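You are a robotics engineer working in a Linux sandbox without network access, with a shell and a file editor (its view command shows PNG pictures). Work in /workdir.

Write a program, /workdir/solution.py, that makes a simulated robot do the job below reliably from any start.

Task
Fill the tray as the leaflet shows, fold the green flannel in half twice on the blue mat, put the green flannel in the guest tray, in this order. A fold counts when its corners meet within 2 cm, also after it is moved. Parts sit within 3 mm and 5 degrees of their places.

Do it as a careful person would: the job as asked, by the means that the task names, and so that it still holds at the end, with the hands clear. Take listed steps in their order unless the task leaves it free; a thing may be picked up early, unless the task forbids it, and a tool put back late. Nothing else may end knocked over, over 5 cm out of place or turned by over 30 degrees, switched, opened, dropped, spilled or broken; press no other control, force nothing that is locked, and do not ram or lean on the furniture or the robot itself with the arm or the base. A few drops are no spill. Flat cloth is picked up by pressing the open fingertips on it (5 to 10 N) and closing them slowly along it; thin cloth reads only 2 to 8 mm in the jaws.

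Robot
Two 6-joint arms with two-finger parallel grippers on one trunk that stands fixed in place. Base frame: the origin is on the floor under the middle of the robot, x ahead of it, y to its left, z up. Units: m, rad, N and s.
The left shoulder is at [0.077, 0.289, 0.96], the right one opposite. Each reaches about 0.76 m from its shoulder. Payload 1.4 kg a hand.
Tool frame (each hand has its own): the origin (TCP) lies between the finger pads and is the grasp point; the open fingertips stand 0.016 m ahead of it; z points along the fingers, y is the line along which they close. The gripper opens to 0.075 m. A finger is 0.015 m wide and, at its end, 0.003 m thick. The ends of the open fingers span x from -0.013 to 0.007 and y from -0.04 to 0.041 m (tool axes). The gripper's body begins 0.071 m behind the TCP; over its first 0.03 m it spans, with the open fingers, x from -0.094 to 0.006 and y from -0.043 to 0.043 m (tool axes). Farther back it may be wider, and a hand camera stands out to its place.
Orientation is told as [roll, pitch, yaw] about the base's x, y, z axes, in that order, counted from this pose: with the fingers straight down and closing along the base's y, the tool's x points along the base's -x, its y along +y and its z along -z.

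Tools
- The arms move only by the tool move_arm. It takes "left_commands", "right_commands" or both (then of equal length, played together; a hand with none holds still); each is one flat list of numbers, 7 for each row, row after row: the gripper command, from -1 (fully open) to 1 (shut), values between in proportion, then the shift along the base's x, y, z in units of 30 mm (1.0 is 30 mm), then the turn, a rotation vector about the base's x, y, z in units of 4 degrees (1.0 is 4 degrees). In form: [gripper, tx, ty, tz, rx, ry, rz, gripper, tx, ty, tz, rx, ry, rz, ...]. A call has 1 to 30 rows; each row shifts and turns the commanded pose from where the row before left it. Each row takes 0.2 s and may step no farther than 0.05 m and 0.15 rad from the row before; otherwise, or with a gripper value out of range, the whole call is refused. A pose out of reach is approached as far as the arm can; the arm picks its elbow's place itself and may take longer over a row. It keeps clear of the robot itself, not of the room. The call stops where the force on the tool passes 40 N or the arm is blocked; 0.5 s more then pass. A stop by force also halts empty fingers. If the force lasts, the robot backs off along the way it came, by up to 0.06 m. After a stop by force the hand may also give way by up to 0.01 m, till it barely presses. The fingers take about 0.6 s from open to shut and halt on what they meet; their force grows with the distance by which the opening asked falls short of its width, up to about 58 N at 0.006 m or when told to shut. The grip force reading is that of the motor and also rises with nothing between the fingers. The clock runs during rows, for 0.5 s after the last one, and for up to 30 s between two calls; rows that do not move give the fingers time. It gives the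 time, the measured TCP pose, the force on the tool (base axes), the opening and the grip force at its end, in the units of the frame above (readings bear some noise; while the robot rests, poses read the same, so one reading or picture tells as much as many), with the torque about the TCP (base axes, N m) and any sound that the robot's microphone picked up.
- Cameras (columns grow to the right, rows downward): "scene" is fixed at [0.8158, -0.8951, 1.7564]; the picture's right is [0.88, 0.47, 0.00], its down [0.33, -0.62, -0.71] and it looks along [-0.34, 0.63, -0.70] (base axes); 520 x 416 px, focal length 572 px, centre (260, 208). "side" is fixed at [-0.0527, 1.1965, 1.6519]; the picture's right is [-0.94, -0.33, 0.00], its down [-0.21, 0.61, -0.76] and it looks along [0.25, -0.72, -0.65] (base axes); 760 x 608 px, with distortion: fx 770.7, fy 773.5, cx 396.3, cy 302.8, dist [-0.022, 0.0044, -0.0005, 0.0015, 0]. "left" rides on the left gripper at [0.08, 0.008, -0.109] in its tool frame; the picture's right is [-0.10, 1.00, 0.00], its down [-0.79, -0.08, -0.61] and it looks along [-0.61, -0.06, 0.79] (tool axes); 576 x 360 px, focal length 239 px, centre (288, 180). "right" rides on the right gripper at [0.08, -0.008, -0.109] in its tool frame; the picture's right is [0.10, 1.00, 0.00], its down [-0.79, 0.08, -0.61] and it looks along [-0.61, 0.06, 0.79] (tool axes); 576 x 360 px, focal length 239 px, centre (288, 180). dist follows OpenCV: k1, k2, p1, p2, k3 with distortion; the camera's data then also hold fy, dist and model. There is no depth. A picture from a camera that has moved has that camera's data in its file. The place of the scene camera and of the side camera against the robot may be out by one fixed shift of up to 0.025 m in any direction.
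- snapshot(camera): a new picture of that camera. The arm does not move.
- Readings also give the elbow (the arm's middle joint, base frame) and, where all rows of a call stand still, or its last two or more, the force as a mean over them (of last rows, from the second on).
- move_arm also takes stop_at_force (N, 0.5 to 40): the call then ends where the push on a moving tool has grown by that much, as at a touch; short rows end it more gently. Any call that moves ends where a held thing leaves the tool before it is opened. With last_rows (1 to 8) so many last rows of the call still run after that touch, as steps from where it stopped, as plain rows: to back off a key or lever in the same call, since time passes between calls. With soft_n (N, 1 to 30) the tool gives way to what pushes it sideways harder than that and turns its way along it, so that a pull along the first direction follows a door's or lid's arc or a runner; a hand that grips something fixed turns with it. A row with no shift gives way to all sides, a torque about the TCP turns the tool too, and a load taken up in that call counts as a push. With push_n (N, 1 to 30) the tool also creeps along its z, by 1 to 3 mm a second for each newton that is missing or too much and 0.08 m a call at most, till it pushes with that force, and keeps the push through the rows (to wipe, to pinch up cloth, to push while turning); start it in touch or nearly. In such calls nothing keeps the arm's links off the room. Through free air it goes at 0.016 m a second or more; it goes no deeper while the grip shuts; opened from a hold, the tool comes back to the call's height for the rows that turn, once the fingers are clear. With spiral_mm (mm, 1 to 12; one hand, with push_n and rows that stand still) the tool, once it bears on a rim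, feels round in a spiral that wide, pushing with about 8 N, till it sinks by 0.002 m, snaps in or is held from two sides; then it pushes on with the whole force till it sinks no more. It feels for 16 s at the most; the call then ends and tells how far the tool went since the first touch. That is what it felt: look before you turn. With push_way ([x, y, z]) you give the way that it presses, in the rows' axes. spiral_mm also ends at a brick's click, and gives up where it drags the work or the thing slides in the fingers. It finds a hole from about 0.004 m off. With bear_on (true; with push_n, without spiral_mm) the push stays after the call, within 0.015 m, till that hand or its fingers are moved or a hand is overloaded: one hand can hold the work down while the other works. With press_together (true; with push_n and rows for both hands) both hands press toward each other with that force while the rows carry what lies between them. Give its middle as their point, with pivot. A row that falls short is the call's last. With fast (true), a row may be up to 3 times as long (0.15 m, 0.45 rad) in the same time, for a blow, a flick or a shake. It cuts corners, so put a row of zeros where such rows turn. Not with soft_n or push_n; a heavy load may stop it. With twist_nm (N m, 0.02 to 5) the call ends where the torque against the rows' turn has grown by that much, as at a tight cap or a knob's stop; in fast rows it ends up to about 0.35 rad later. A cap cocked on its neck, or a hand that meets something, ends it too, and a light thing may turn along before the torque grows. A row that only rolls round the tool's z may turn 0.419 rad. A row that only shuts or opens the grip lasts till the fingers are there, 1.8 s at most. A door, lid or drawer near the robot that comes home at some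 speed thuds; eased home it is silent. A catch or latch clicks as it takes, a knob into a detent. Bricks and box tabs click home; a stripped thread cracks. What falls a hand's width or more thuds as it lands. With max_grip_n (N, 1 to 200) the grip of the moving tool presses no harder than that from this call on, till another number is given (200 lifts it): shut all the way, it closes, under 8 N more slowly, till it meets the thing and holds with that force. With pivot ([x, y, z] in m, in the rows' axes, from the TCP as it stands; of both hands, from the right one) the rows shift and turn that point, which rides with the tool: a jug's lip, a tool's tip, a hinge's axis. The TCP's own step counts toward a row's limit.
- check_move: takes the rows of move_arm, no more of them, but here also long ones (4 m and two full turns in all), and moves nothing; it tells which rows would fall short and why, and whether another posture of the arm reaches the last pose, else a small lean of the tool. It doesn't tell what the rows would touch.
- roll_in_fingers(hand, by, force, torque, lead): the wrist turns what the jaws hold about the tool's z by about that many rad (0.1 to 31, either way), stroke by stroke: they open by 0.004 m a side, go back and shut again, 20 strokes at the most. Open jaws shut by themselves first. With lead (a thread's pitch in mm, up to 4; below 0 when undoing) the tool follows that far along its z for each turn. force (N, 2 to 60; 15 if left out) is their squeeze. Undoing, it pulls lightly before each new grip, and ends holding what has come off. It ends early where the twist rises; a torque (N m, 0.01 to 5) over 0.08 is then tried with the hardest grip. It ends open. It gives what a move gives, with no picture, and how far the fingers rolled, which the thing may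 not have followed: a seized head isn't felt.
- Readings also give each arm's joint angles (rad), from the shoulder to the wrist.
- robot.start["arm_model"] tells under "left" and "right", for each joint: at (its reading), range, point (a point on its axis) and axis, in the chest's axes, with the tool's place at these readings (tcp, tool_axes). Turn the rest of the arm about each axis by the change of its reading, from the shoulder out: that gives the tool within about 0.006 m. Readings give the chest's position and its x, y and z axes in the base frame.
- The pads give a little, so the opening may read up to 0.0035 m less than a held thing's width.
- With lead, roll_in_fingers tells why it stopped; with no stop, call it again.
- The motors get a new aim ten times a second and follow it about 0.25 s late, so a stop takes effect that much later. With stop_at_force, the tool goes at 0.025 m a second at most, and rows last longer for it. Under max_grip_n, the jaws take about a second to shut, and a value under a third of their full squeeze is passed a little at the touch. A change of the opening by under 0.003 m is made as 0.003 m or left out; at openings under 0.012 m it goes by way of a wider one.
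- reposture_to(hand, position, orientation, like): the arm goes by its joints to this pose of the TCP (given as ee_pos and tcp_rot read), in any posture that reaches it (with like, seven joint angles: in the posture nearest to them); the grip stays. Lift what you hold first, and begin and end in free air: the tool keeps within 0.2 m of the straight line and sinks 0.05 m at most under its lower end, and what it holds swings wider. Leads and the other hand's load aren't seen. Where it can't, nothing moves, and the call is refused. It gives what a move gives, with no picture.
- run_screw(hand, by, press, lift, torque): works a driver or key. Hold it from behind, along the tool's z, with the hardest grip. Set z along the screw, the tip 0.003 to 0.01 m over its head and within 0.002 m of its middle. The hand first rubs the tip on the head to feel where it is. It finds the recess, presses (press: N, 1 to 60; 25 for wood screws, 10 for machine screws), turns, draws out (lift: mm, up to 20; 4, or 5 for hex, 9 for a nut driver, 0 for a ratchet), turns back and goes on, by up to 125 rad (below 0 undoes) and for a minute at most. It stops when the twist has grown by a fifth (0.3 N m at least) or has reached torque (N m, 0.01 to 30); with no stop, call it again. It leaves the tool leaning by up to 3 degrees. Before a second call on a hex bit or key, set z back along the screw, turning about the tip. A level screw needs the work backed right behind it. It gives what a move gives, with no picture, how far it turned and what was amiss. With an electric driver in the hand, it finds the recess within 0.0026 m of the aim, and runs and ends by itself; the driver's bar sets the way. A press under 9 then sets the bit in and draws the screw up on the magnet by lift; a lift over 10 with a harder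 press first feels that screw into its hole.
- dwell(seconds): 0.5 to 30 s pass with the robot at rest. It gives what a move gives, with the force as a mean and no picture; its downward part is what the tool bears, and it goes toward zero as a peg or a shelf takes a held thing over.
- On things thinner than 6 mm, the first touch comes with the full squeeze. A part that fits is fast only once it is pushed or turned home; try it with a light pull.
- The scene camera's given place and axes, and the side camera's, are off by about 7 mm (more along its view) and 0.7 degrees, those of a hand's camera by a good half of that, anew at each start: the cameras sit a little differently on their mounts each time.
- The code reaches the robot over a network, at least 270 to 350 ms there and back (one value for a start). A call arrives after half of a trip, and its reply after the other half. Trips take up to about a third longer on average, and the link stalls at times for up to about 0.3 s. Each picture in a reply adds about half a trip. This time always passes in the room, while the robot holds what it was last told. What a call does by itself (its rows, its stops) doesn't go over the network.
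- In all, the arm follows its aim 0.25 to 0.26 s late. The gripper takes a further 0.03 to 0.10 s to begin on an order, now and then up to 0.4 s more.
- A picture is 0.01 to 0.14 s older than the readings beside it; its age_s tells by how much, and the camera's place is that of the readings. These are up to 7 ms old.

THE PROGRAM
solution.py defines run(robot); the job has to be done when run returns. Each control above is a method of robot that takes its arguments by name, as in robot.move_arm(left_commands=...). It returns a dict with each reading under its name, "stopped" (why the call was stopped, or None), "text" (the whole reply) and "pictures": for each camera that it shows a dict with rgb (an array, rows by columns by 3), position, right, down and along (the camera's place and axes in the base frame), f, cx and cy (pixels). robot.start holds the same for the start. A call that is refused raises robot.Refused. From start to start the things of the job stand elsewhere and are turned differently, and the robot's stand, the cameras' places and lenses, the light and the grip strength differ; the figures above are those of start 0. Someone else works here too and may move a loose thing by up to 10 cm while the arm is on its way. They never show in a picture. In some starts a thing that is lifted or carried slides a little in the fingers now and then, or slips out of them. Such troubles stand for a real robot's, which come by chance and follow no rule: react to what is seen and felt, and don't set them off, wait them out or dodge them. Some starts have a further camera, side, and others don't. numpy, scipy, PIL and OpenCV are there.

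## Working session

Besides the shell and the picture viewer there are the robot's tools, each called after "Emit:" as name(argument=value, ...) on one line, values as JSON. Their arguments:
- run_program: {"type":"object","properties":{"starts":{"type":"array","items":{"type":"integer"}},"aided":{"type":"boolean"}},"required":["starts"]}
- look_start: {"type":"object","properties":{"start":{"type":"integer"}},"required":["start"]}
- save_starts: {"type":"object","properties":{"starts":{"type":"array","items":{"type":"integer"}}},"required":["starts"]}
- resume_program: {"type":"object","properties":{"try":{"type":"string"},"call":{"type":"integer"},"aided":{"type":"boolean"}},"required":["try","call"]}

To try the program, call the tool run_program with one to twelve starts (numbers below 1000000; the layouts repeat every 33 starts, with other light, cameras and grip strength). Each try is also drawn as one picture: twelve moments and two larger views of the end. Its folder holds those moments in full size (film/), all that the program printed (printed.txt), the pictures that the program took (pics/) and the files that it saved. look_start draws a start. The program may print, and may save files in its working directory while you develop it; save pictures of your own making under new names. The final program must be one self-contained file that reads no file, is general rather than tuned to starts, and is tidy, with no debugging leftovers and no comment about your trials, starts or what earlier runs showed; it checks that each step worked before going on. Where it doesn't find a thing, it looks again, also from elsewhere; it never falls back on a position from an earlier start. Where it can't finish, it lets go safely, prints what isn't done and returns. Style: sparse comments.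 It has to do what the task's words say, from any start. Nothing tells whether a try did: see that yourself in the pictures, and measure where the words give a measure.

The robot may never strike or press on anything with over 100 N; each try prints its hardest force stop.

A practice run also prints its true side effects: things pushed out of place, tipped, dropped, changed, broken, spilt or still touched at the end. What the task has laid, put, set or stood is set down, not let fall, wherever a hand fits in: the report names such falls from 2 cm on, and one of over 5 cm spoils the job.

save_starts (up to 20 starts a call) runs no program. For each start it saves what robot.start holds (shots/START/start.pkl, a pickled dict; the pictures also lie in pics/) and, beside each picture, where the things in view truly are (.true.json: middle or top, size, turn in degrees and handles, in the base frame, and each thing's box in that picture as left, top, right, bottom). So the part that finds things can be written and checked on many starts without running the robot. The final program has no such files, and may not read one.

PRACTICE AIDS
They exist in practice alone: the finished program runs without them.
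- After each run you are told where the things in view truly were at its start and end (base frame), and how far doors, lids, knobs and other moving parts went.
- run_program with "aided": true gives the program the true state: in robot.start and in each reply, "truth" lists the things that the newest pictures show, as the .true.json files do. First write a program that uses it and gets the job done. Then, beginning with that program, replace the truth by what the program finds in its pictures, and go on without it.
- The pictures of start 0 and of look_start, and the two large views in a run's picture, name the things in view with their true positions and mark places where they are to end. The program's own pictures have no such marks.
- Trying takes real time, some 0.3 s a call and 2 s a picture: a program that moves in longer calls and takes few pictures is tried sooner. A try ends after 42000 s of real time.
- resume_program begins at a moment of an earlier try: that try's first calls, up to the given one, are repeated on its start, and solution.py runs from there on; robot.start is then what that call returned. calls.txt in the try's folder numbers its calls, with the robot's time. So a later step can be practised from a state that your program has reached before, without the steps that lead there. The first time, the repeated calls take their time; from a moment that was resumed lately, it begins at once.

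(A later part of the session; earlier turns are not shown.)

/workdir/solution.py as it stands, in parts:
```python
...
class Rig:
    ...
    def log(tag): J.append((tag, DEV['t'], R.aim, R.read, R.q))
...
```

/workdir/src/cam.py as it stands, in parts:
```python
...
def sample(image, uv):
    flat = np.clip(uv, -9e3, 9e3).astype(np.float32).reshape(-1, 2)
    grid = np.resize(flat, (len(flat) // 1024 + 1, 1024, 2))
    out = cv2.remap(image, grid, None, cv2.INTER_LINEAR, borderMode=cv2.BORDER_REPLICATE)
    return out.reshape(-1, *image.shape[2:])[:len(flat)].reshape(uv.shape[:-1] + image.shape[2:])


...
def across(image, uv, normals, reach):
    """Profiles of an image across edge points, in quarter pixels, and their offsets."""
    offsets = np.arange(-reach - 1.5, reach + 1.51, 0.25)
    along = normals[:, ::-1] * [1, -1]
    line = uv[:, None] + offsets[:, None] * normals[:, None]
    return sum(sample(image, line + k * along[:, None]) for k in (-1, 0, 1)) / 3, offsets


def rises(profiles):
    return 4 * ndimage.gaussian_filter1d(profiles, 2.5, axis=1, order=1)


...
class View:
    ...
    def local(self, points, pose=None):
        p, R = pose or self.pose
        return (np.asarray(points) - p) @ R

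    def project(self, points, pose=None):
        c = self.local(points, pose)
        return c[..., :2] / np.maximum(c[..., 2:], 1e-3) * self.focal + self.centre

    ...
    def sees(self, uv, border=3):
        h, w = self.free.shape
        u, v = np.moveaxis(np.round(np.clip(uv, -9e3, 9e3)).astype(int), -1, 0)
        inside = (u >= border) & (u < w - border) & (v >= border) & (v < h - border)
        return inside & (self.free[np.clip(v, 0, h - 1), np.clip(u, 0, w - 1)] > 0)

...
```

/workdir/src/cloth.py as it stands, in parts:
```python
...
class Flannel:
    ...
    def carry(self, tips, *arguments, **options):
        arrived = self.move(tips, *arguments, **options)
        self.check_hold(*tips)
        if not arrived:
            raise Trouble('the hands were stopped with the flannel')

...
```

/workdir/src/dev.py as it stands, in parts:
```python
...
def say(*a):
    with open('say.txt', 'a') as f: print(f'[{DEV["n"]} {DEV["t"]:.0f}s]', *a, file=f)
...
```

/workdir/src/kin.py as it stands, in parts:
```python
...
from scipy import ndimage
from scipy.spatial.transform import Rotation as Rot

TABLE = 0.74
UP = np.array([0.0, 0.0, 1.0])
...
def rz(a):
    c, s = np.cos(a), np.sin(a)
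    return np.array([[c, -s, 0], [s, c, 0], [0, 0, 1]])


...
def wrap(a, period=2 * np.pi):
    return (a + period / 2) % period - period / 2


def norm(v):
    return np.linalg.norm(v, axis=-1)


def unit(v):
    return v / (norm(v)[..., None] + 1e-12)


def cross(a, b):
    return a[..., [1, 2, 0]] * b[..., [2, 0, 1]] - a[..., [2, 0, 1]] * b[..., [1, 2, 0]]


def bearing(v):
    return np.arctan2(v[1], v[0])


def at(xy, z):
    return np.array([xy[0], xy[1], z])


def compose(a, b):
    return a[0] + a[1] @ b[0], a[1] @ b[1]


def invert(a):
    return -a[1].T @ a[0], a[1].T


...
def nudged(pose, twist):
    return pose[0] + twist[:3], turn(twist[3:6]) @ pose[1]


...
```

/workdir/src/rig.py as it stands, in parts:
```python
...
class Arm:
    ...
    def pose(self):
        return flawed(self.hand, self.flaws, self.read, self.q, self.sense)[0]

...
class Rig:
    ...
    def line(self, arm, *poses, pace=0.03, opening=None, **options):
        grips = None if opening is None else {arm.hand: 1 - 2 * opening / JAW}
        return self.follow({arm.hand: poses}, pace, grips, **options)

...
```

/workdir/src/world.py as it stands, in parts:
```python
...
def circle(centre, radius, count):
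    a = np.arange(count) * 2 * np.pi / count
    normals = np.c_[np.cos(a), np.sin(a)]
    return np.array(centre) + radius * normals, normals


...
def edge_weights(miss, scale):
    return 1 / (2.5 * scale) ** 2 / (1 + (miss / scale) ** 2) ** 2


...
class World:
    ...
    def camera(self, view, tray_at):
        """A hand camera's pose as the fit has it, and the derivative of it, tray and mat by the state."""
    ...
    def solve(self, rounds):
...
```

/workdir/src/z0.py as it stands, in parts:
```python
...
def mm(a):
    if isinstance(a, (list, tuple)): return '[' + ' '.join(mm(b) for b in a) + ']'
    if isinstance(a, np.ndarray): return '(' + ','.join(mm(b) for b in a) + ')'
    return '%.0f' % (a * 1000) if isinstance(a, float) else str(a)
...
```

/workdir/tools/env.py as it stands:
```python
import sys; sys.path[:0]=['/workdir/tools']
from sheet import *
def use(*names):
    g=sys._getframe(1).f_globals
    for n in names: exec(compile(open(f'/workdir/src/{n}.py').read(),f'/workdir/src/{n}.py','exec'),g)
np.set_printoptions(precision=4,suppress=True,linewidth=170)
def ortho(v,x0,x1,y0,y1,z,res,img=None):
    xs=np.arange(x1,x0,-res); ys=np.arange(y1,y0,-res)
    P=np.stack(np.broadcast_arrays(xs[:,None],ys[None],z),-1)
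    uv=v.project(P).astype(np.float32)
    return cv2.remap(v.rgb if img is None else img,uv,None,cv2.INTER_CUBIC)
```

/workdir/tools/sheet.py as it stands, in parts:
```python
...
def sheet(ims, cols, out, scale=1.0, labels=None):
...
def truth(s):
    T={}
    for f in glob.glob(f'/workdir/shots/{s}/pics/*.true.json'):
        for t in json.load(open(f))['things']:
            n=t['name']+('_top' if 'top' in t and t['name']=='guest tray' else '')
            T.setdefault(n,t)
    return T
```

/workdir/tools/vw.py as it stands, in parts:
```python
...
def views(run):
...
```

```bash
cd /workdir
cd tools; cat > pv.py <<'E'
from vw import *
NAMES = ['green mini bottle','orange mini bottle','pink mini bottle','mini toothpaste','teal dish','lilac soap','china pot','red votive candle','bamboo lid']
def closeups(s,run='025'):
    V={v.n:v for v in views(f'{run}_start{s}')}; out={}
    for l in open(f'/workdir/runs/{run}_start{s}/say.txt'):
        for n in NAMES:
            if 'close '+n in l: out.setdefault(n,[]).append(V[int(l.split()[-2])])
    return out,V
def place(s,v,n):
    T=truth(s); t=T[n]; tray=np.array(T['blue mat']['top'])-[.025,.425,0]
    w=v.world[0]; p=rz(w[2])@(np.array(t['centre'])-tray); return at(p[:2]+w[:2],TABLE), np.radians(t['yaw'])+w[2]
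def zoom(v,c,half=0.055,size=330):
    u=v.project(c); s=2*half*v.focal[0]/v.local(c)[2]/size
    M=np.array([[s,0,u[0]-s*size/2],[0,s,u[1]-s*size/2]])
    im=cv2.warpAffine(v.rgb,M,(size,size),flags=cv2.WARP_INVERSE_MAP|cv2.INTER_CUBIC)
    return im,(lambda uv:(uv-M[:,2])/s)
if __name__=='__main__':
    ims=[];lab=[]
    D={s:closeups(s)[0] for s in (0,12,15)}
    for k in sys.argv[1].split(','):
        n=NAMES[int(k)]; row=[(s,v) for s in D for v in D[s][n]]
        row.sort(key=lambda sv:-unit(place(sv[0],sv[1],n)[0]-sv[1].pose[0])[2])
        for s,v in row[:3]+row[-2:]:
            h=truth(s)[n]['size'][2]
            ims.append(zoom(v,place(s,v,n)[0]+h/2*UP,0.055 if int(k)<5 else .04)[0][::-1,::-1]); lab.append(f'{s}:{v.n}')
    sheet(ims,5,'../v/a.png',1,lab)
E
python3 pv.py 1,3,4,5
```

```text
Traceback (most recent call last):
  File "/workdir/tools/pv.py", line 21, in <module>
    n=NAMES[int(k)]; row=[(s,v) for s in D for v in D[s][n]]
                                                    ~~~~^^^
KeyError: 'lilac soap'
```

View /workdir/v/a.png

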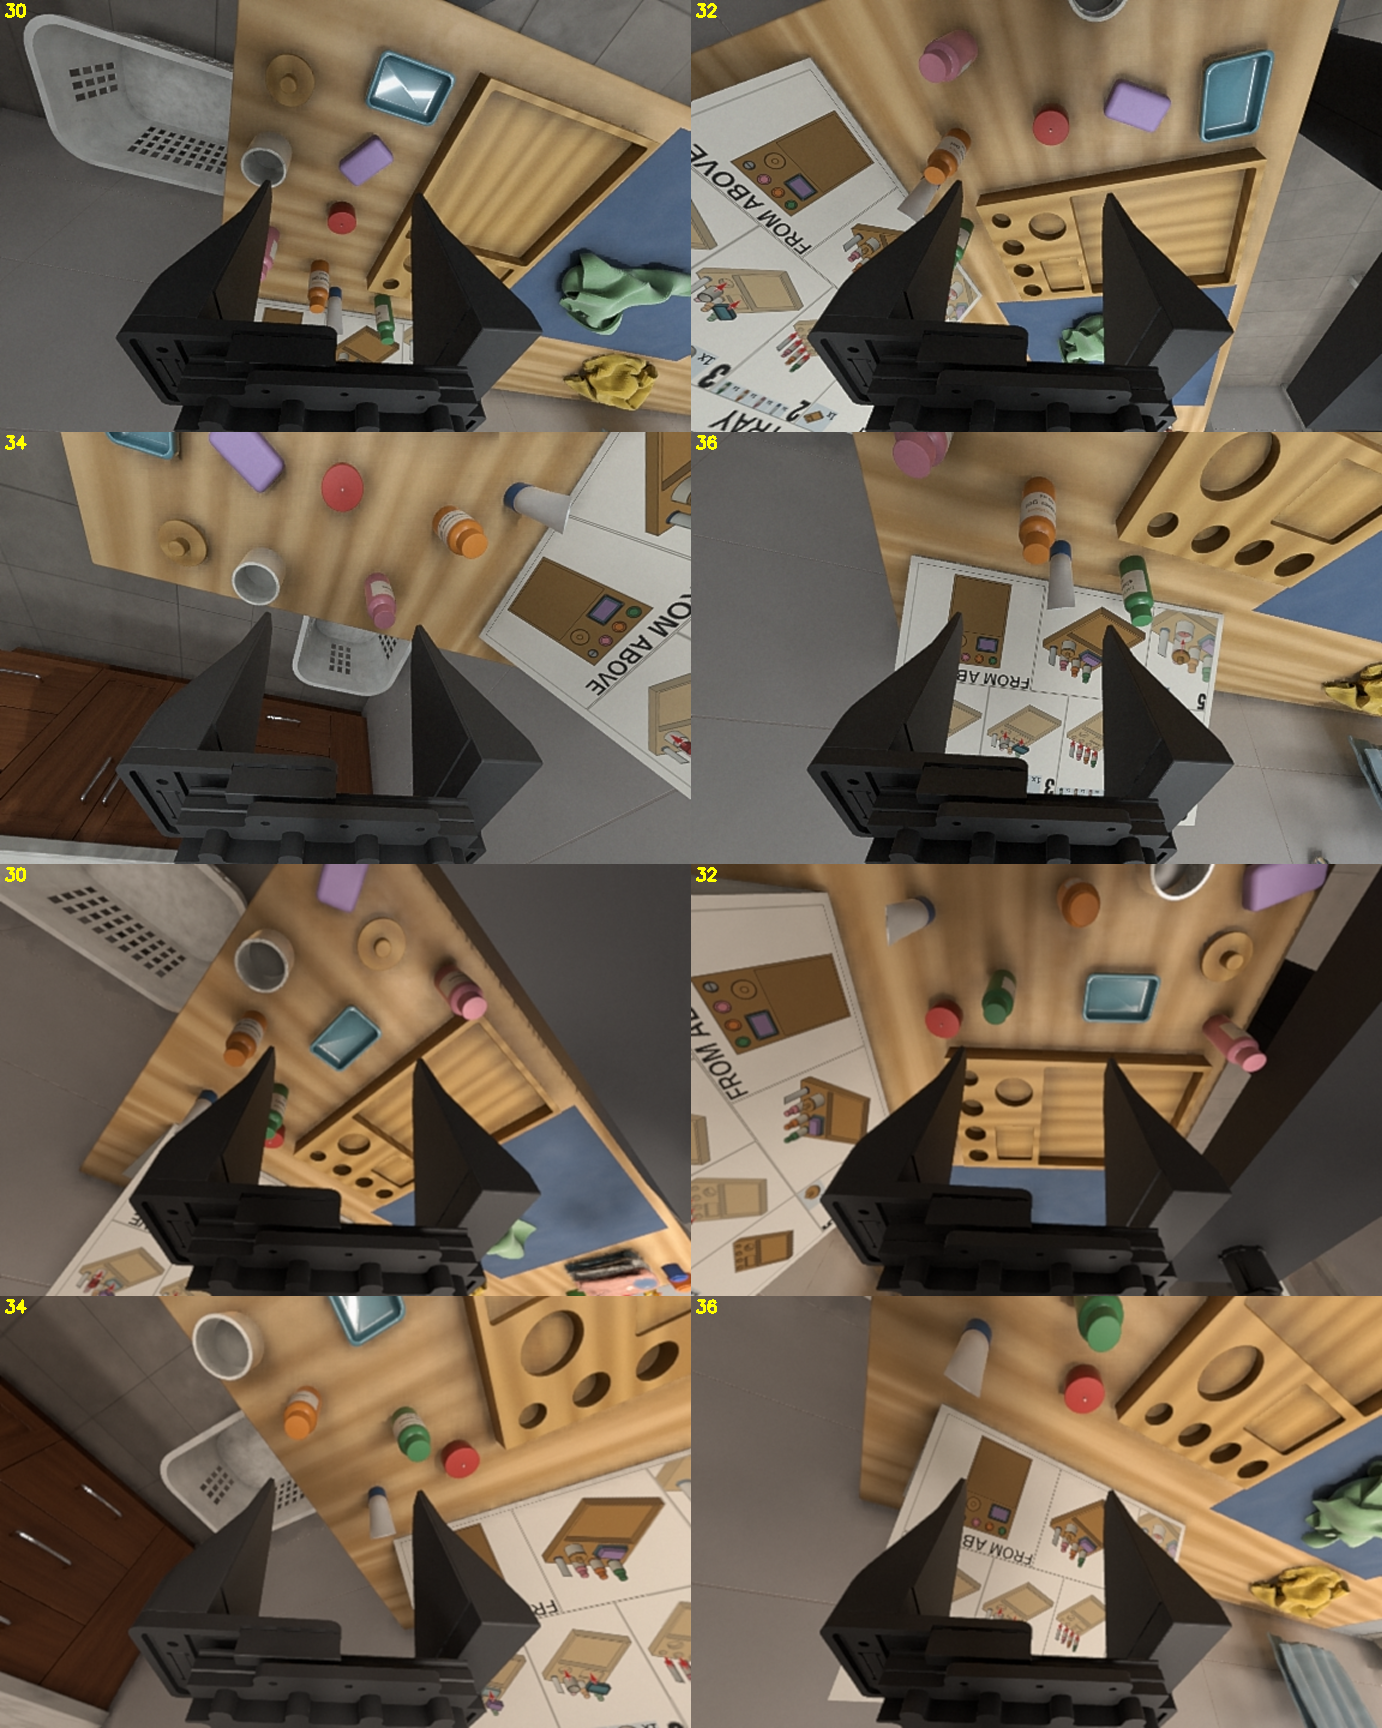

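```bash
cd /workdir/tools; sed -i 's/for v in D\[s\]\[n\]\]/for v in D[s].get(n,[])]/' pv.py; grep -c "no place\|no free" ../runs/025_start{0,12,15}/say.txt; grep "soap\|lid" ../runs/025_start15/say.txt; python3 pv.py 1,3,4,5 && echo ok
```

```text
../runs/025_start0/say.txt:9
../runs/025_start12/say.txt:8
../runs/025_start15/say.txt:18
[64 120s] lilac soap the right hand finds no place to look from
[64 120s] lilac soap the right hand finds no place to look from
[64 120s] lilac soap the right hand finds no place to look from
[64 120s] lilac soap the right hand finds no place to look from
[72 134s] bamboo lid the right hand finds no place to look from
[72 134s] bamboo lid the right hand finds no place to look from
[72 134s] bamboo lid the right hand finds no place to look from
[72 134s] bamboo lid the right hand finds no place to look from
ok
```

View /workdir/v/a.png

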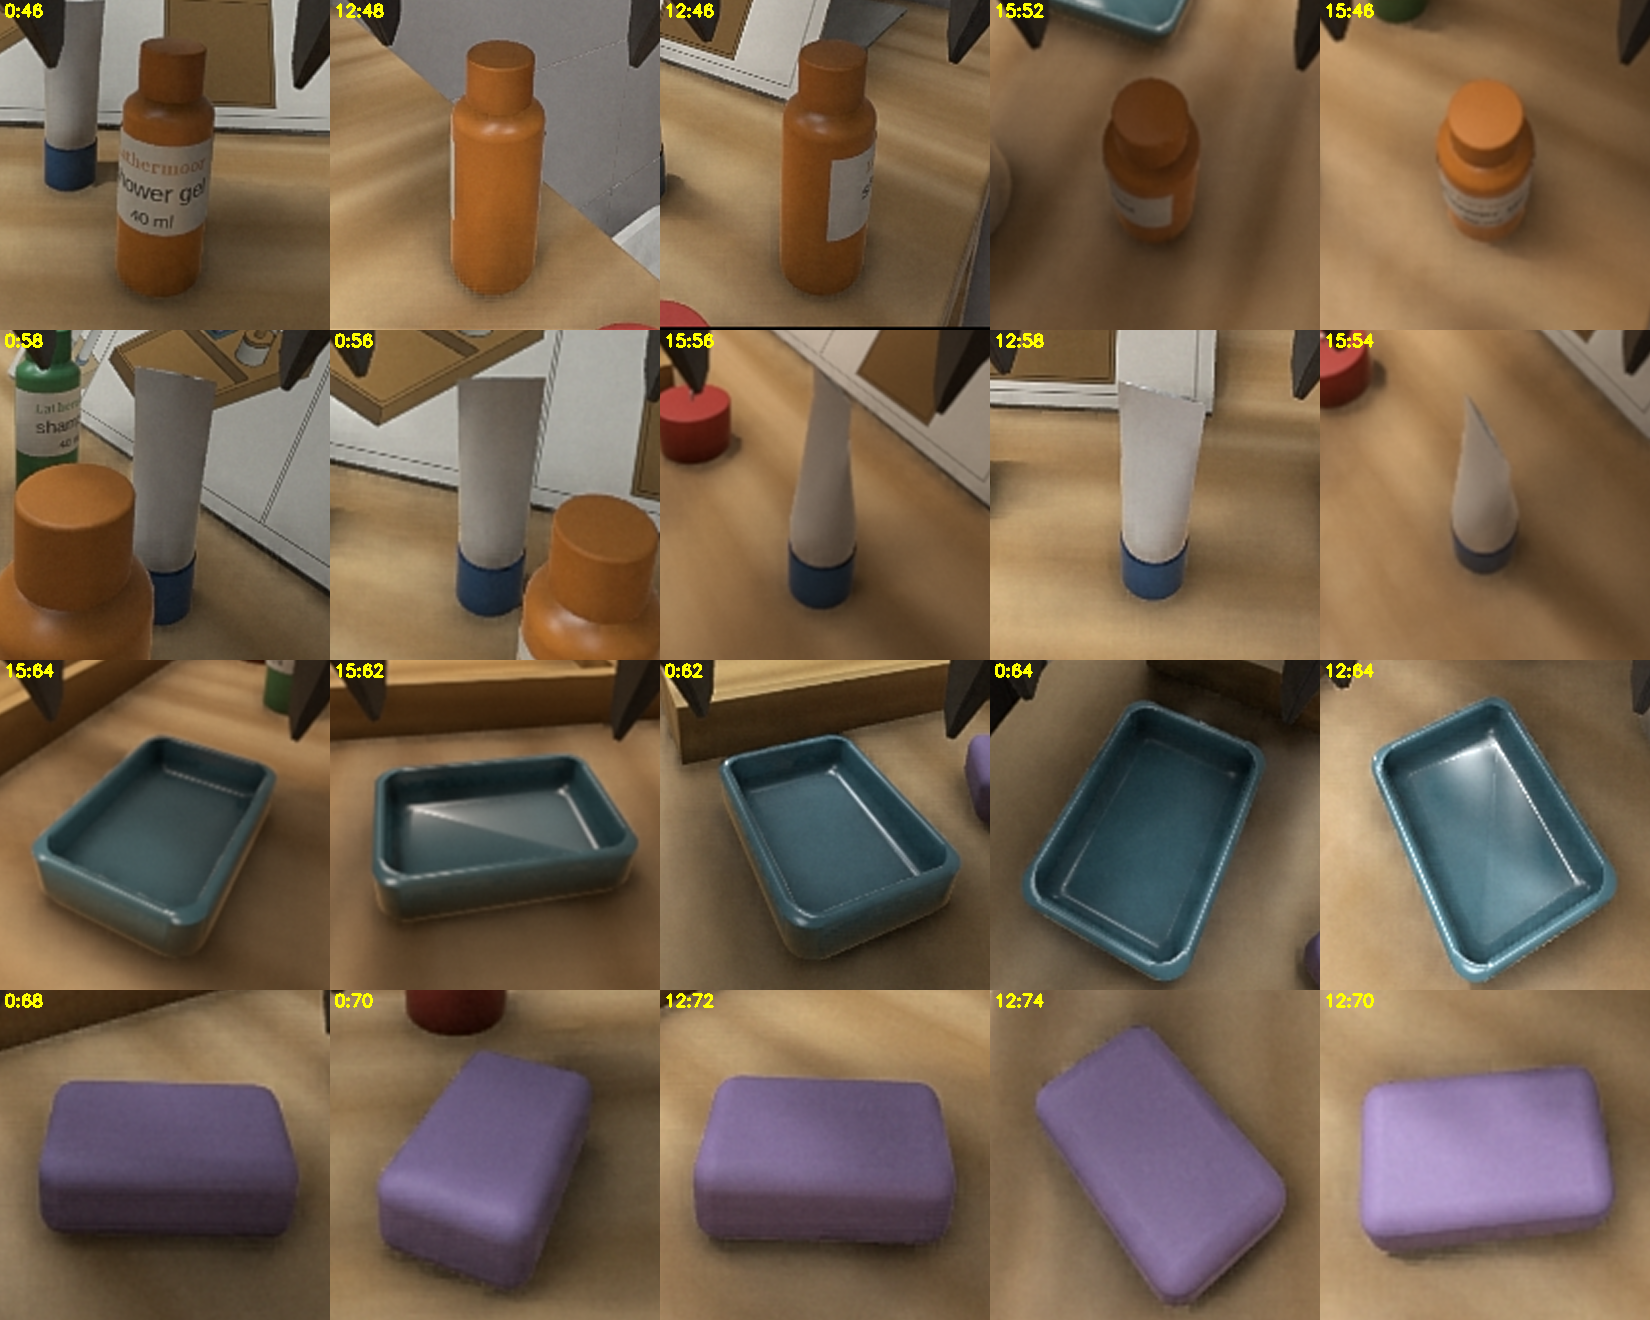

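```bash
cd /workdir/tools; python3 pv.py 6,7,8 && echo ok
```

```text
ok
```

View /workdir/v/a.png

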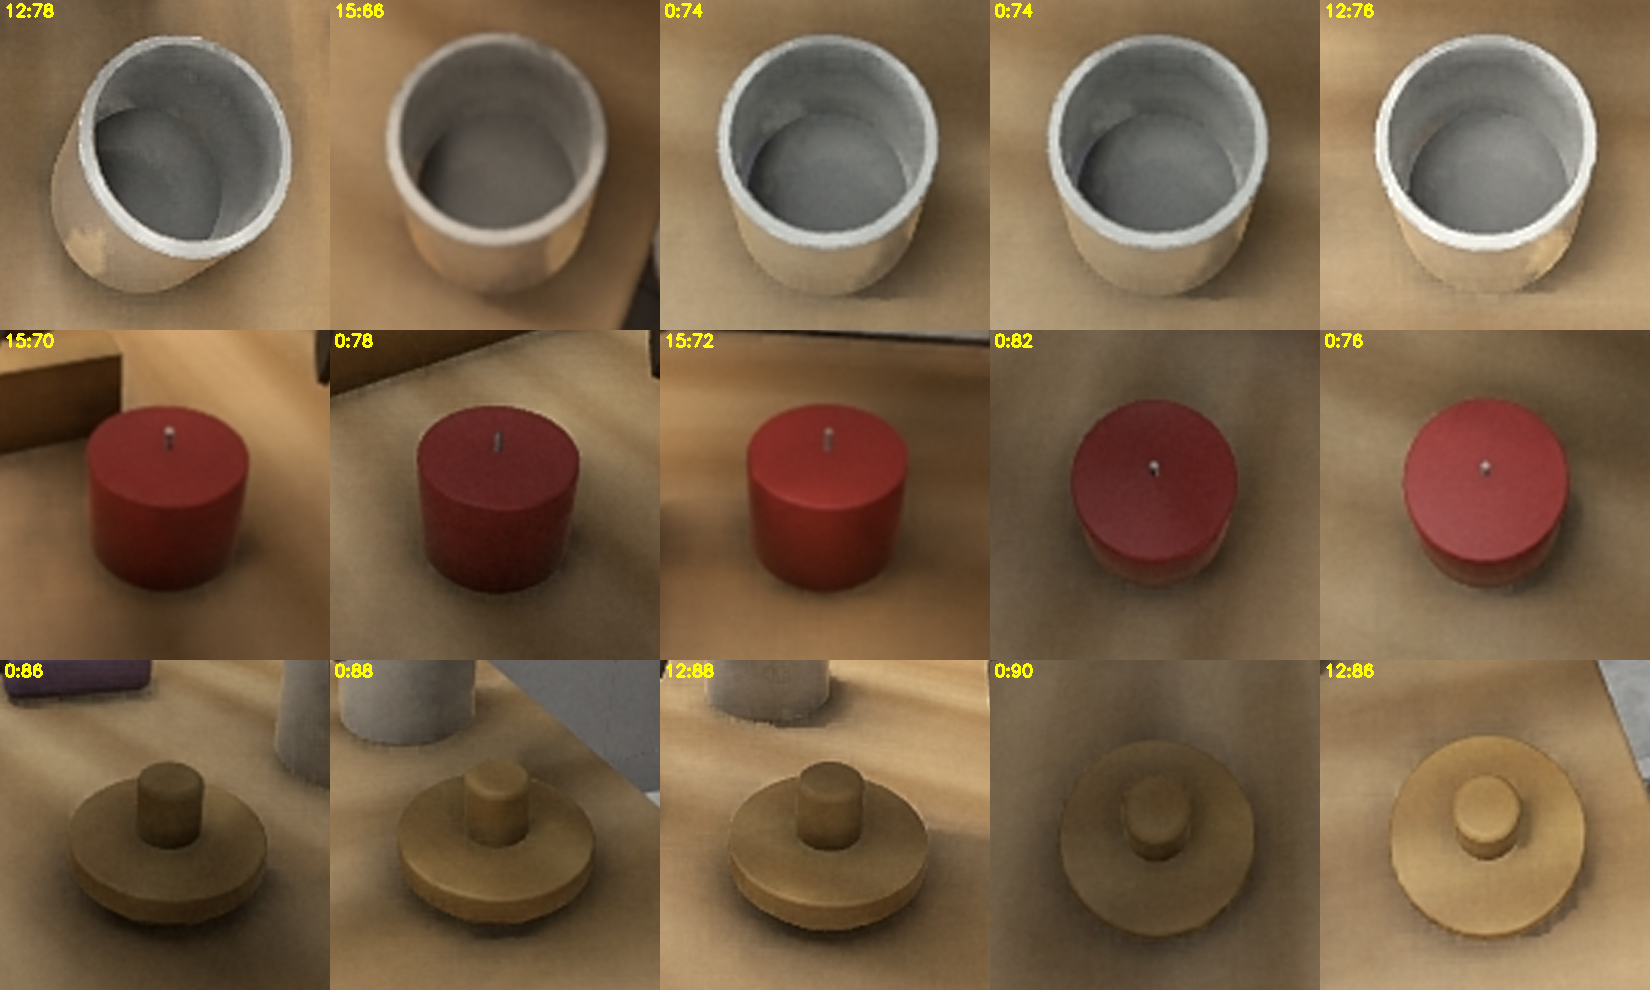

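```bash
cd /workdir/tools; cat > p1.py <<'E'
from pv import *
S=(0,1,5,11,15,18,27,31,23,12)
P={n:[] for n in NAMES+['blue','wood','label']}
rng=np.random.default_rng(0)
for s in S:
    V=[v for v in views(f'025_start{s}') if v.camera=='right' and v.n>28]
    T=truth(s)
    for v in V:
        for n in NAMES:
            c,yaw=place(s,v,n); sz=np.array(T[n]['size'])
            pts=rng.uniform(-1,1,(30,3))*sz*[.25,.25,.3]+[0,0,sz[2]*.55]
            sets=[(n,pts)]
            if 'tooth' in n: sets=[(n,pts*[.5,.2,.8]+[0,0,.012]),('blue',pts*[.3,.3,0]+[0,0,.003]+np.r_[unit(v.pose[0][:2]-c[:2])@rz(yaw)[:2,:2]*.012,.004])]
            if 'pot' in n: sets=[(n,pts*[1.3,1.3,0]+[0,0,.045])]
            for name,pts in sets:
                uv=v.project(carry((c,rz(yaw)),pts)); ok=v.sees(uv)&(v.local(c)[2]>.05)
                if ok.all(): P[name].append(np.c_[sample(v.hues,uv),sample(v.light,uv)])
        pts=np.c_[v.world[0][:2]+rng.uniform([-.12,-.33],[.2,-.12],(60,2)),np.full(60,TABLE)]
        uv=v.project(pts); ok=v.sees(uv)
        if ok.any(): P['wood'].append(np.c_[sample(v.hues,uv),sample(v.light,uv)][ok])
img=np.full((800,900,3),255,np.uint8)
cols=dict(zip(P,[(0,160,0),(255,120,0),(255,100,200),(120,120,120),(0,150,160),(150,80,220),(0,0,0),(220,0,0),(160,140,0),(0,0,255),(120,70,30)]))
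tr=lambda h:(int(600+h[0]*330),int(480-h[1]*330))
for x in np.arange(-1.75,1,.25):
    cv2.line(img,tr((x,-2)),tr((x,2)),(220,220,220)); cv2.putText(img,str(x),tr((x,-.93)),0,.4,(0,0,0))
for y in np.arange(-.75,1.5,.25):
    cv2.line(img,tr((-2,y)),tr((2,y)),(220,220,220)); cv2.putText(img,str(y),tr((-1.8,y)),0,.4,(0,0,0))
for n in ['wood']+NAMES+['blue']:
    A=np.vstack(P[n]); print('%-20s'%n,np.percentile(A,[15,50,85],axis=0).T.round(2).tolist())
    for h in A[rng.permutation(len(A))[:1200]]: cv2.circle(img,tr(h),1,cols[n],-1)
cv2.imwrite('../v/a.png',img[...,::-1])
E
python3 p1.py
```

```text
wood                 [[-0.26, -0.22, -0.17], [0.14, 0.35, 0.41], [171.88, 263.68, 332.23]]
green mini bottle    [[-0.09, 0.32, 0.43], [0.18, 0.42, 0.52], [105.08, 154.58, 230.36]]
orange mini bottle   [[-0.56, -0.5, -0.14], [0.17, 0.76, 0.92], [155.04, 216.92, 289.36]]
pink mini bottle     [[-0.52, -0.46, -0.22], [-0.06, -0.01, 0.13], [156.47, 208.98, 289.57]]
mini toothpaste      [[-0.12, -0.08, -0.04], [0.06, 0.09, 0.14], [199.83, 266.66, 354.54]]
teal dish            [[0.12, 0.28, 0.36], [-0.06, -0.04, -0.02], [164.39, 228.44, 342.21]]
lilac soap           [[-0.19, -0.17, -0.15], [-0.25, -0.24, -0.21], [216.15, 292.23, 336.08]]
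china pot            [[-0.04, -0.03, -0.03], [0.07, 0.08, 0.1], [126.18, 179.61, 233.73]]
red votive candle    [[-0.98, -0.91, -0.78], [0.1, 0.13, 0.29], [136.63, 204.46, 261.47]]
bamboo lid           [[-0.31, -0.26, -0.23], [0.4, 0.49, 0.59], [144.36, 228.02, 300.18]]
blue                 [[-0.1, 0.15, 0.29], [-0.24, -0.12, 0.11], [67.19, 86.86, 129.55]]
```

View /workdir/v/a.png

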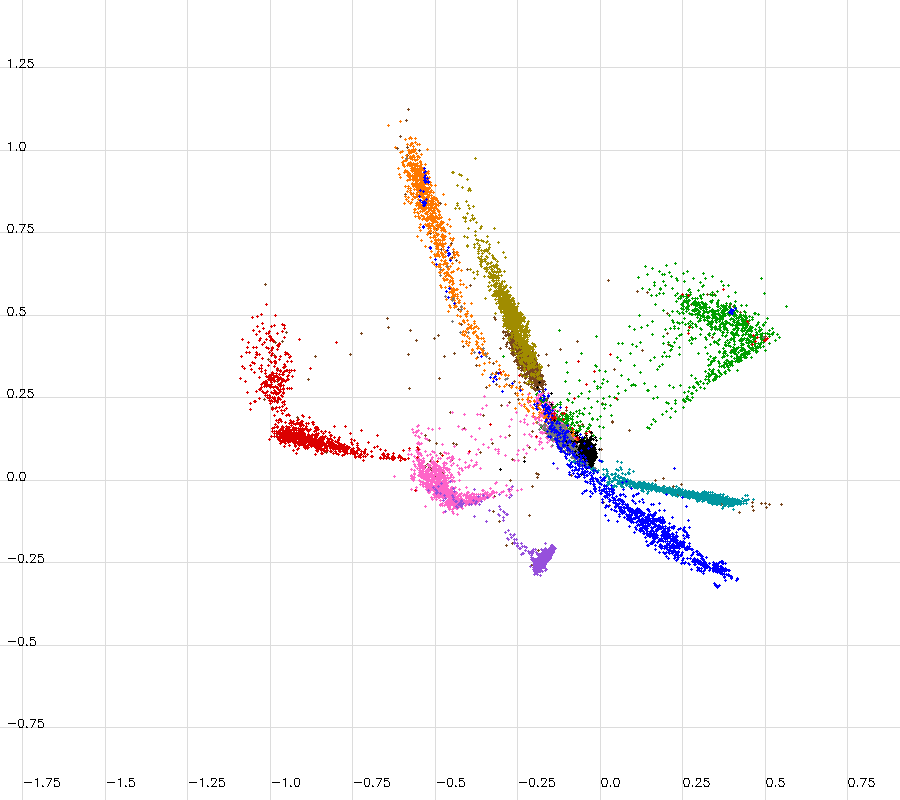

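```bash
cd /workdir; cat > src/parts.py <<'E'


# ---------------------------------------------------------------- seeing the parts

# Two ends of a stretch of log(green/red), log(green/blue), and its width.
COLOURS = {'green': (0.28, 0.4, 0.38, 0.48, 0.16), 'orange': (-0.45, 0.5, -0.57, 1.0, 0.07), 'pink': (-0.52, 0.03, -0.35, -0.06, 0.1),
           'white': (-0.03, 0.07, -0.11, 0.13, 0.055), 'teal': (0.12, -0.02, 0.42, -0.07, 0.055), 'lilac': (-0.19, -0.25, -0.16, -0.2, 0.08),
           'red': (-1.0, 0.35, -0.75, 0.1, 0.2), 'bamboo': (-0.23, 0.4, -0.38, 0.8, 0.05), 'blue': (0.1, -0.13, 0.4, -0.3, 0.09)}


def likeness(hues, colour):
    *ends, width = COLOURS[colour]
    a, b = np.float32(ends).reshape(2, 2)
    share = np.clip((hues - a) @ (b - a) / ((b - a) @ (b - a)), 0, 1)
    return np.clip(2 - norm(hues - a - share[..., None] * (b - a)) / width * 1.3, 0, 1)


def ring(z, a, b=None, r=None):
    """A circle, an ellipse, or with r an oblong with round corners; given in mm."""
    angles = (np.arange(40) + 0.5) * np.pi / 20
    way, half = np.c_[np.cos(angles), np.sin(angles)], np.array([a, a if b is None else b])
    return np.c_[way * half if r is None else np.sign(way) * (half - r) + r * way, np.full(40, z)] / 1000


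class Piece:
    """A convex piece of a part, spanned by rings."""

    def __init__(self, colour, *rings):
        self.colour = colour
        self.points = np.vstack([ring(*r) for r in rings])
        self.planes = np.unique(ConvexHull(self.points).equations.round(5), axis=0)
        low, high = self.points.min(0), self.points.max(0)
        self.middle, self.half = (low + high) / 2, (high - low) / 2
        self.rounding = rings[1][3] / 1000 if len(rings[1]) > 3 else self.half[:2].min()
        shares = np.random.default_rng(0).uniform(0, 1, (24, 2))
        sides = ring(*rings[0])[::5].repeat(3, 0), ring(*rings[-1])[::5].repeat(3, 0)
        self.core = (sides[0] + (0.15 + 0.7 * shares[:, :1]) * (sides[1] - sides[0])) * np.c_[0.8 * np.sqrt(shares[:, [1, 1]]), np.ones(24)]

    def crossed(self, points, eye, margin=0.0005):
        room, rate = points @ self.planes[:, :3].T + self.planes[:, 3] + margin, (eye - points) @ self.planes[:, :3].T
        share = -room / np.where(rate == 0, 1e-12, rate)
        return np.where(rate < 0, share, 0).max(1) < np.where(rate >= 0, share, 1).min(1)

    def distance(self, points):
        d = np.abs(points - self.middle) - self.half
        flat = d[..., :2] + self.rounding
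        d = np.stack([norm(np.maximum(flat, 0)) + np.minimum(flat.max(-1), 0) - self.rounding, d[..., 2]], -1)
        return norm(np.maximum(d, 0)) + np.minimum(d.max(-1), 0)


class Shape:
    def __init__(self, pieces, rims=(), mouth=None, is_round=True, labelled=False):
        self.pieces, self.is_round, self.labelled = pieces, is_round, labelled
        self.rims = [ring(*r) for r in rims] + ([ring(*mouth)] if mouth else [])
        self.mouth = mouth and Piece(None, (mouth[0] - 0.1, *mouth[1:]), (mouth[0] + 2, *mouth[1:]))
        self.points = np.vstack([piece.points for piece in pieces])
        self.height, self.radius = self.points[:, 2].max(), norm(self.points[:, :2]).max()
        self.middle = self.height / 2 * UP

    def hides(self, points, eye):
        hidden = np.any([piece.crossed(points, eye) for piece in self.pieces], 0)
        return hidden & ~self.mouth.crossed(points, eye, 0.0) if self.mouth else hidden

    def contour(self, view, camera):
        """Points on its outlines and rims, their outward picture normals, and the piece of each (-1 on a rim)."""
        rows = []
        for k, points in list(enumerate(piece.points for piece in self.pieces)) + [(-1, rim) for rim in self.rims]:
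            uv = view.project(points, camera)
            order = cv2.convexHull(uv.astype(np.float32), returnPoints=False)[:, 0]
            loop = np.c_[points, uv][np.r_[order, order[0]]]
            sides = np.diff(loop, axis=0)
            ends = np.cumsum(norm(sides[:, 3:]))
            marks = np.linspace(0, ends[-1], int(np.clip(ends[-1] / 2.5, 8, 120)), endpoint=False)
            i = np.searchsorted(ends, marks, 'right')
            spots = loop[i + 1] - sides[i] * ((ends[i] - marks) / norm(sides[i, 3:]))[:, None]
            normals = unit(np.roll(spots[:, 3:], -1, 0) - np.roll(spots[:, 3:], 1, 0))[:, ::-1] * [1, -1]
            keep = (normals * unit(sides[i, 3:])[:, ::-1] * [1, -1]).sum(1) > 0.9
            if k < 0:
                keep &= np.any([piece.crossed(spots[:, :3], 2 * spots[:, :3] - camera[0], 0.0012) for piece in self.pieces], 0)
            rows.append(np.c_[spots[:, :3], normals, np.full(len(i), k)][keep])
        rows = np.vstack(rows)
        rows = rows[~np.any([piece.crossed(rows[:, :3], camera[0]) for piece in self.pieces], 0)]
        return rows[:, :3], rows[:, 3:5], rows[:, 5].astype(int)


def bottle(colour, R=15, zs=58, rc=10, zc=65, top=82, b=1.5):
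    return Shape([Piece(colour, (0, R - b), (b, R), (zs, R), (zs + 0.55 * (zc - zs), R - 0.25 * (R - rc)), (zc, rc)),
                  Piece(colour, (zc, rc), (top - 0.6, rc), (top, rc - 0.6))], labelled=True)


def tube(R=12, zc=16, r=11, w=14, top=84, mid=0, midb=0):
    return Shape([Piece('blue', (0, R), (zc, R)), Piece('white', (zc, r), ((zc + top) / 2, (r + w) / 2 + mid, r / 2 + 0.3 + midb), (top, w, 0.6))], is_round=False)


def dish(a=39, b=27, r=6, top=18, w=3, c=1):
    return Shape([Piece('teal', (0, a - c, b - c, r - c), (c, a, b, r), (top - c, a, b, r), (top, a - c, b - c, r - c))],
                 mouth=(top - 0.5, a - w, b - w, r - w), is_round=False)


def soap(a=29, b=18, r=5, top=22, c=4):
    return Shape([Piece('lilac', (0, a - c, b - c, 1), (c, a, b, r), (0.3 * c, a - 0.3 * c, b - 0.3 * c, r - 0.3 * c), (top - c, a, b, r),
                        (top - 0.3 * c, a - 0.3 * c, b - 0.3 * c, r - 0.3 * c), (top, a - c, b - c, 1))], is_round=False)


def pot(R=24, top=45, r=21.3, rb=24):
    return Shape([Piece('white', (0, rb), (top - 0.3, R), (top, R - 0.3))], [(top - 0.3, R)], (top - 0.2, r))


def candle(R=19, top=27, rb=19):
    return Shape([Piece('red', (0, rb), (top, R))], [(top, R)])


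def lid(rp=20.5, z0=6, z1=12, R=24, rk=7.5, top=27):
    return Shape([Piece('bamboo', (0, rp), (z0, rp)), Piece('bamboo', (z0, R), (z1, R)), Piece('bamboo', (z1, rk), (top - 1, rk), (top, rk - 1))], [(z1, R)])


class Thing:
    def __init__(self, name, shape):
        self.name, self.shape = name, shape
        self.pose = None

    def distance(self, points):
        local = (points - self.pose[0]) @ self.pose[1]
        return np.min([piece.distance(local) for piece in self.shape.pieces], 0)

    def hides(self, points, eye):
        middle = carry(self.pose, self.shape.middle)
        if norm(cross(middle - eye, unit(points - eye))).min(initial=1) > np.hypot(self.shape.radius, self.shape.height / 2):
            return np.zeros(len(points), bool)
        back = invert(self.pose)
        return self.shape.hides(carry(back, points), carry(back, eye))


class Sight:
    """What one view shows of a shape at about a pose."""

    def __init__(self, view, shape, pose, screens):
        self.view, self.shape = view, shape
        points, normals, pieces = shape.contour(view, compose(invert(pose), view.pose))
        self.full = len(points)
        shown = self.shown(carry(pose, points), screens)
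        self.points, self.normals, self.pieces = points[shown], normals[shown], pieces[shown]

    def shown(self, points, screens):
        view = self.view
        shown = view.sees(view.project(points), 4) & (view.local(points)[:, 2] > 0.03)
        for screen in screens:
            shown &= ~screen.hides(points, view.pose[0])
        return shown

    def find(self, pose, reach):
        """The likeliest edge across each point."""
        view, uv, rows = self.view, self.view.project(carry(pose, self.points)), np.arange(len(self.points))
        profiles, offsets = across(view.colour, uv, self.normals, reach + 2)
        level = ndimage.gaussian_filter1d(profiles, 6, axis=1)
        rise = rises(profiles) / norm(level)[..., None]
        strength = np.sqrt(np.maximum(9 * (rise ** 2).sum(-1) - 8 * (rise * unit(level)).sum(-1) ** 2, 0))
        hues = sample(view.hues, uv[:, None] + offsets[:, None] * self.normals[:, None])
        own = np.ones_like(strength)
        for k, piece in enumerate(self.shape.pieces):
            own[self.pieces == k] = likeness(hues[self.pieces == k], piece.colour)
        fitting = 0.15 + np.roll(own, 9, 1) * (1 - 0.5 * np.roll(own, -9, 1))
        crests = (strength == ndimage.maximum_filter1d(strength, 5, axis=1)) & (np.abs(offsets) <= reach) & (strength > 0.025)
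        merit = crests * np.sqrt(np.minimum(strength, 0.25)) * fitting * np.exp(-(offsets / reach) ** 2)
        i = np.clip(merit.argmax(1), 1, len(offsets) - 2)
        a, b, c = (strength[rows, i + k] for k in (-1, 0, 1))
        self.found = uv + self.normals * (offsets[i] + 0.125 * np.clip((a - c) / np.minimum(a - 2 * b + c, -1e-9), -1, 1))[:, None]
        self.trust = crests[rows, i] * np.minimum(b / 0.08, 1) * np.minimum(2 * fitting[rows, i], 1)

    def misfit(self, pose):
        points = carry(pose, self.points)
        pull = self.view.pull(points, self.normals)
        return ((self.found - self.view.project(points)) * self.normals).sum(1), np.c_[pull, cross(points - pose[0], pull)]


class Fit:
    """A shape's pose, drawn from a guess to the edges in the views; the doubt is the spread of its twist."""

    def __init__(self, shape, guess, views, doubt, screens=(), reaches=(6, 4, 3, 2, 2)):
        info, twist, self.pose = np.linalg.inv(doubt), np.zeros(6), guess
        self.met, self.colour, self.seen, self.sights = 0.0, 0.0, 0.0, []
        for reach in reaches:
            sights = [s for s in (Sight(view, shape, self.pose, screens) for view in views) if len(s.points) > max(10, 0.2 * s.full)]
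            if not sights:
                return
            for sight in sights:
                sight.find(self.pose, reach)
            trust = np.concatenate([sight.trust for sight in sights])
            for scale in (reach / 2, reach / 3, reach / 4):
                miss, J = map(np.concatenate, zip(*(sight.misfit(self.pose) for sight in sights)))
                weight = trust * edge_weights(miss, scale)
                twist = twist + np.linalg.solve(J.T * weight @ J + info, J.T @ (weight * miss) - info @ twist)
                self.pose = nudged(guess, twist)
        self.sights, self.spread = sights, np.linalg.inv(J.T * weight @ J + info)
        self.seen = sum(len(sight.points) / sight.full for sight in sights)
        self.met = np.mean(trust * np.exp(-(miss / 1.0) ** 2))
        shades = []
        for sight, piece in itertools.product(sights, shape.pieces):
            core = carry(self.pose, piece.core)
            hues = sample(sight.view.hues, sight.view.project(core))[sight.shown(core, screens)]
            shades += [np.max([likeness(hues, p.colour) for p in shape.pieces] + [0.6 * shape.labelled * likeness(hues, 'white')], 0)]
        self.colour = np.concatenate(shades + [[0]]).mean()


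def standing_doubt(shape, shift, yaw=0.3):
    return np.diag([shift, shift, 0.0004, 0.003, 0.003, 1e-4 if shape.is_round else yaw]) ** 2
E
sed -i 's/^from scipy.spatial.transform/from scipy.spatial import ConvexHull\nfrom scipy.spatial.transform/' src/kin.py
cat > tools/p2.py <<'E'
from pv import *
use('parts')
import inspect as insp
from scipy.optimize import least_squares
MAKE=dict(zip(NAMES,[lambda **k:bottle('green',**k),lambda **k:bottle('orange',**k),lambda **k:bottle('pink',**k),tube,dish,soap,pot,candle,lid]))
def draw(fit,sight,half):
    v=sight.view; im,tr=zoom(v,carry(fit.pose,sight.shape.middle),half)
    for p,f,t in zip(tr(v.project(carry(fit.pose,sight.points))),tr(sight.found),sight.trust):
        cv2.circle(im,tuple(np.round(p).astype(int)),1,(255,255,0),-1)
        if t>.3 and norm(p-f)>3: cv2.circle(im,tuple(np.round(f).astype(int)),1,(0,255,255),-1)
    return im[::-1,::-1]
if __name__=='__main__':
  D={s:closeups(s)[0] for s in (0,12,15,1,5,18,23,31,27,11)}
  ims=[]
  for k in sys.argv[1].split(','):
    n=NAMES[int(k)]; make=MAKE[n]
    par={a:p.default for a,p in insp.signature(bottle if int(k)<3 else make).parameters.items() if a!='colour'}
    names=list(par); x0=np.array([par[a] for a in names],float); x=x0.copy()
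    obs=[(s,v) for s in D for v in D[s].get(n,[])]
    poses=[(lambda c,y:(c,rz(y)))(*place(s,v,n)) for s,v in obs]
    for it in range(5):
        sh=make(**dict(zip(names,x))); shs=[make(**dict(zip(names,x+.2*e))) for e in np.eye(len(x))]
        H=np.eye(len(x))/2**2; g=(x0-x)/2**2; fits=[]
        for j,(s,v) in enumerate(obs):
            doubt=standing_doubt(sh,.004); doubt[2,2]=.0005**2
            f=Fit(sh,(at(poses[j][0],TABLE),poses[j][1]),[v],doubt); fits.append(f); poses[j]=f.pose
            if f.met<.3: continue
            S=f.sights[0]; miss,J=S.misfit(f.pose); cam=compose(invert(f.pose),v.pose); uv=v.project(S.points,cam)
            def off(shape):
                P,N,K=shape.contour(v,cam); U=v.project(P,cam)
                d=norm(uv[:,None]-U[None])+99*(S.pieces[:,None]!=K[None])+20*(1-S.normals@N.T); i=d.argmin(1)
                return ((U[i]-uv)*(S.normals+N[i])/2).sum(1)*(d.min(1)<4)
            B=np.array([off(q)/.2 for q in shs]).T
            w=S.trust*edge_weights(miss,.7)
            K=np.linalg.inv(J.T*w@J+np.linalg.inv(doubt)); C=B.T*w@J
            H+=B.T*w@B-C@K@C.T; g+=B.T@(w*miss)-C@K@(J.T@(w*miss)-np.linalg.inv(doubt)[:,2]*(f.pose[0][2]-TABLE))
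        x=x+np.linalg.solve(H,g)
    print(n,' '.join('%s=%.1f(%.1f)'%t for t in zip(names,x,np.sqrt(np.diag(np.linalg.inv(H))))))
    print('  met',np.array([f.met for f in fits]).round(2),'\n  col',np.array([f.colour for f in fits]).round(2))
    err=np.array([np.r_[(f.pose[0]-place(s,v,n)[0])*1e3,np.degrees(wrap(bearing(f.pose[1][:,0])-place(s,v,n)[1],np.pi))] for f,(s,v) in zip(fits,obs)]); print('  err mean',err.mean(0).round(1),'sd',err.std(0).round(1))
    o=sorted([f for f in fits if f.sights],key=lambda f:f.met)
    ims+=[draw(f,f.sights[0],0.055 if int(k)<5 else .04) for f in o[:2]+[o[len(o)//2]]+o[-2:]]
  sheet(ims,5,'../v/a.png',1)
E
cd tools; time python3 p2.py 0,1,2,3,4,5,6,7,8
```

```text
green mini bottle R=14.7(0.1) zs=59.4(0.6) rc=10.2(0.1) zc=66.1(0.4) top=81.6(0.3) b=0.6(0.6)
  met [0.64 0.6  0.83 0.7  0.72 0.66 0.47 0.55 0.63 0.64 0.62 0.67 0.58 0.67 0.62 0.66] 
  col [0.71 0.8  0.98 0.95 0.93 0.92 0.72 0.75 0.94 0.92 0.86 0.89 0.83 0.84 0.91 0.94]
  err mean [ 0.7 -0.3  0.  -0. ] sd [0.7 0.6 0.1 0. ]
orange mini bottle R=14.7(0.1) zs=59.0(0.6) rc=10.3(0.1) zc=65.7(0.4) top=81.4(0.3) b=-0.0(0.7)
  met [0.66 0.7  0.59 0.83 0.78 0.8  0.72 0.64 0.67 0.73 0.73 0.5  0.75 0.78 0.82 0.67 0.69] 
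  col [0.74 0.75 0.65 0.98 0.88 0.96 0.87 0.8  0.81 0.93 0.83 0.79 0.95 0.9  0.94 0.87 0.74]
  err mean [ 0.9 -0.3  0.  -0. ] sd [1.  0.8 0.1 0. ]
pink mini bottle R=15.1(0.1) zs=58.9(0.7) rc=10.4(0.1) zc=66.1(0.4) top=81.4(0.4) b=0.9(0.6)
  met [0.72 0.7  0.76 0.63 0.67 0.61 0.7  0.65 0.78 0.7  0.74 0.64 0.65 0.63 0.66] 
  col [0.98 0.98 0.88 0.95 0.97 0.85 0.87 0.9  0.98 0.96 0.98 0.97 0.98 0.82 0.94]
  err mean [ 0.5 -0.   0.   0. ] sd [0.9 0.6 0.1 0. ]
mini toothpaste R=11.5(0.1) zc=19.1(0.5) r=11.2(0.1) w=14.2(0.2) top=83.9(0.2) mid=0.1(0.2) midb=-0.0(1.8)
  met [0.74 0.59 0.73 0.69 0.83 0.56 0.65 0.75 0.82 0.69 0.41 0.53 0.45 0.57] 
  col [0.96 0.9  0.97 0.96 0.97 0.85 0.95 0.97 0.96 0.96 0.76 0.86 0.91 0.89]
  err mean [ 1.2 -0.  -0.  -0.1] sd [0.8 0.9 0.1 2.8]
teal dish a=39.0(0.1) b=27.1(0.1) r=8.0(0.4) top=18.0(1.0) w=3.0(2.0) c=1.4(0.8)
  met [0.68 0.49 0.9  0.86 0.46 0.58 0.65 0.45 0.38 0.7  0.68 0.66 0.7  0.68 0.94 0.66] 
  col [0.87 0.96 0.95 0.88 0.94 0.95 0.96 0.82 0.96 0.96 0.89 0.9  0.96 0.96 0.85 0.96]
  err mean [ 0.1 -0.3 -0.   0.1] sd [0.6 0.6 0.1 0.3]
lilac soap a=28.9(0.1) b=17.9(0.1) r=6.4(0.4) top=22.0(0.8) c=4.4(0.7)
  met [0.76 0.6  0.56 0.8  0.78 0.6  0.83 0.76 0.71 0.68 0.81 0.77 0.82 0.66] 
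  col [0.96 0.82 0.96 0.96 0.96 0.96 0.96 0.96 0.96 0.96 0.96 0.96 0.96 0.96]
  err mean [-0.  -0.4 -0.   0.2] sd [0.4 0.3 0.1 0.3]
china pot R=24.3(0.1) top=43.9(0.6) r=21.3(0.1) rb=24.2(0.2)
  met [0.83 0.83 0.79 0.81 0.81 0.81 0.82 0.7  0.79 0.72 0.77] 
  col [0.96 0.96 0.92 0.96 0.96 0.92 0.96 0.86 0.92 0.92 0.96]
  err mean [ 0.6 -0.4 -0.   0. ] sd [0.6 0.5 0.1 0. ]
red votive candle R=18.6(0.1) top=28.3(0.4) rb=17.5(0.2)
  met [0.75 0.65 0.67 0.7  0.69 0.67 0.65 0.68 0.64 0.67 0.66 0.65 0.74 0.72 0.63] 
  col [0.96 0.92 0.96 0.96 0.96 0.96 0.96 0.94 0.96 0.96 0.96 0.96 0.96 0.96 0.96]
  err mean [-1.2 -1.  -0.  -0. ] sd [0.8 0.9 0.1 0. ]
bamboo lid rp=20.3(0.5) z0=5.7(0.5) z1=11.5(0.5) R=24.0(0.1) rk=7.5(0.1) top=26.6(0.5)
  met [0.83 0.83 0.82 0.77 0.82 0.87 0.78 0.81 0.81 0.79 0.78 0.74 0.8  0.68] 
  col [0.98 0.99 0.99 0.99 0.99 0.99 0.99 0.99 0.99 0.91 0.98 0.99 0.79 0.94]
  err mean [ 0.3 -0.4 -0.  -0. ] sd [0.5 0.5 0.1 0. ]
real	0m18.288s
user	0m17.737s
sys	0m0.747s
```

```bash
cd /workdir/tools; ls ../src/parts.py && python3 p2.py 1,3,4,7 >/dev/null && echo ok
```

```text
../src/parts.py
ok
```

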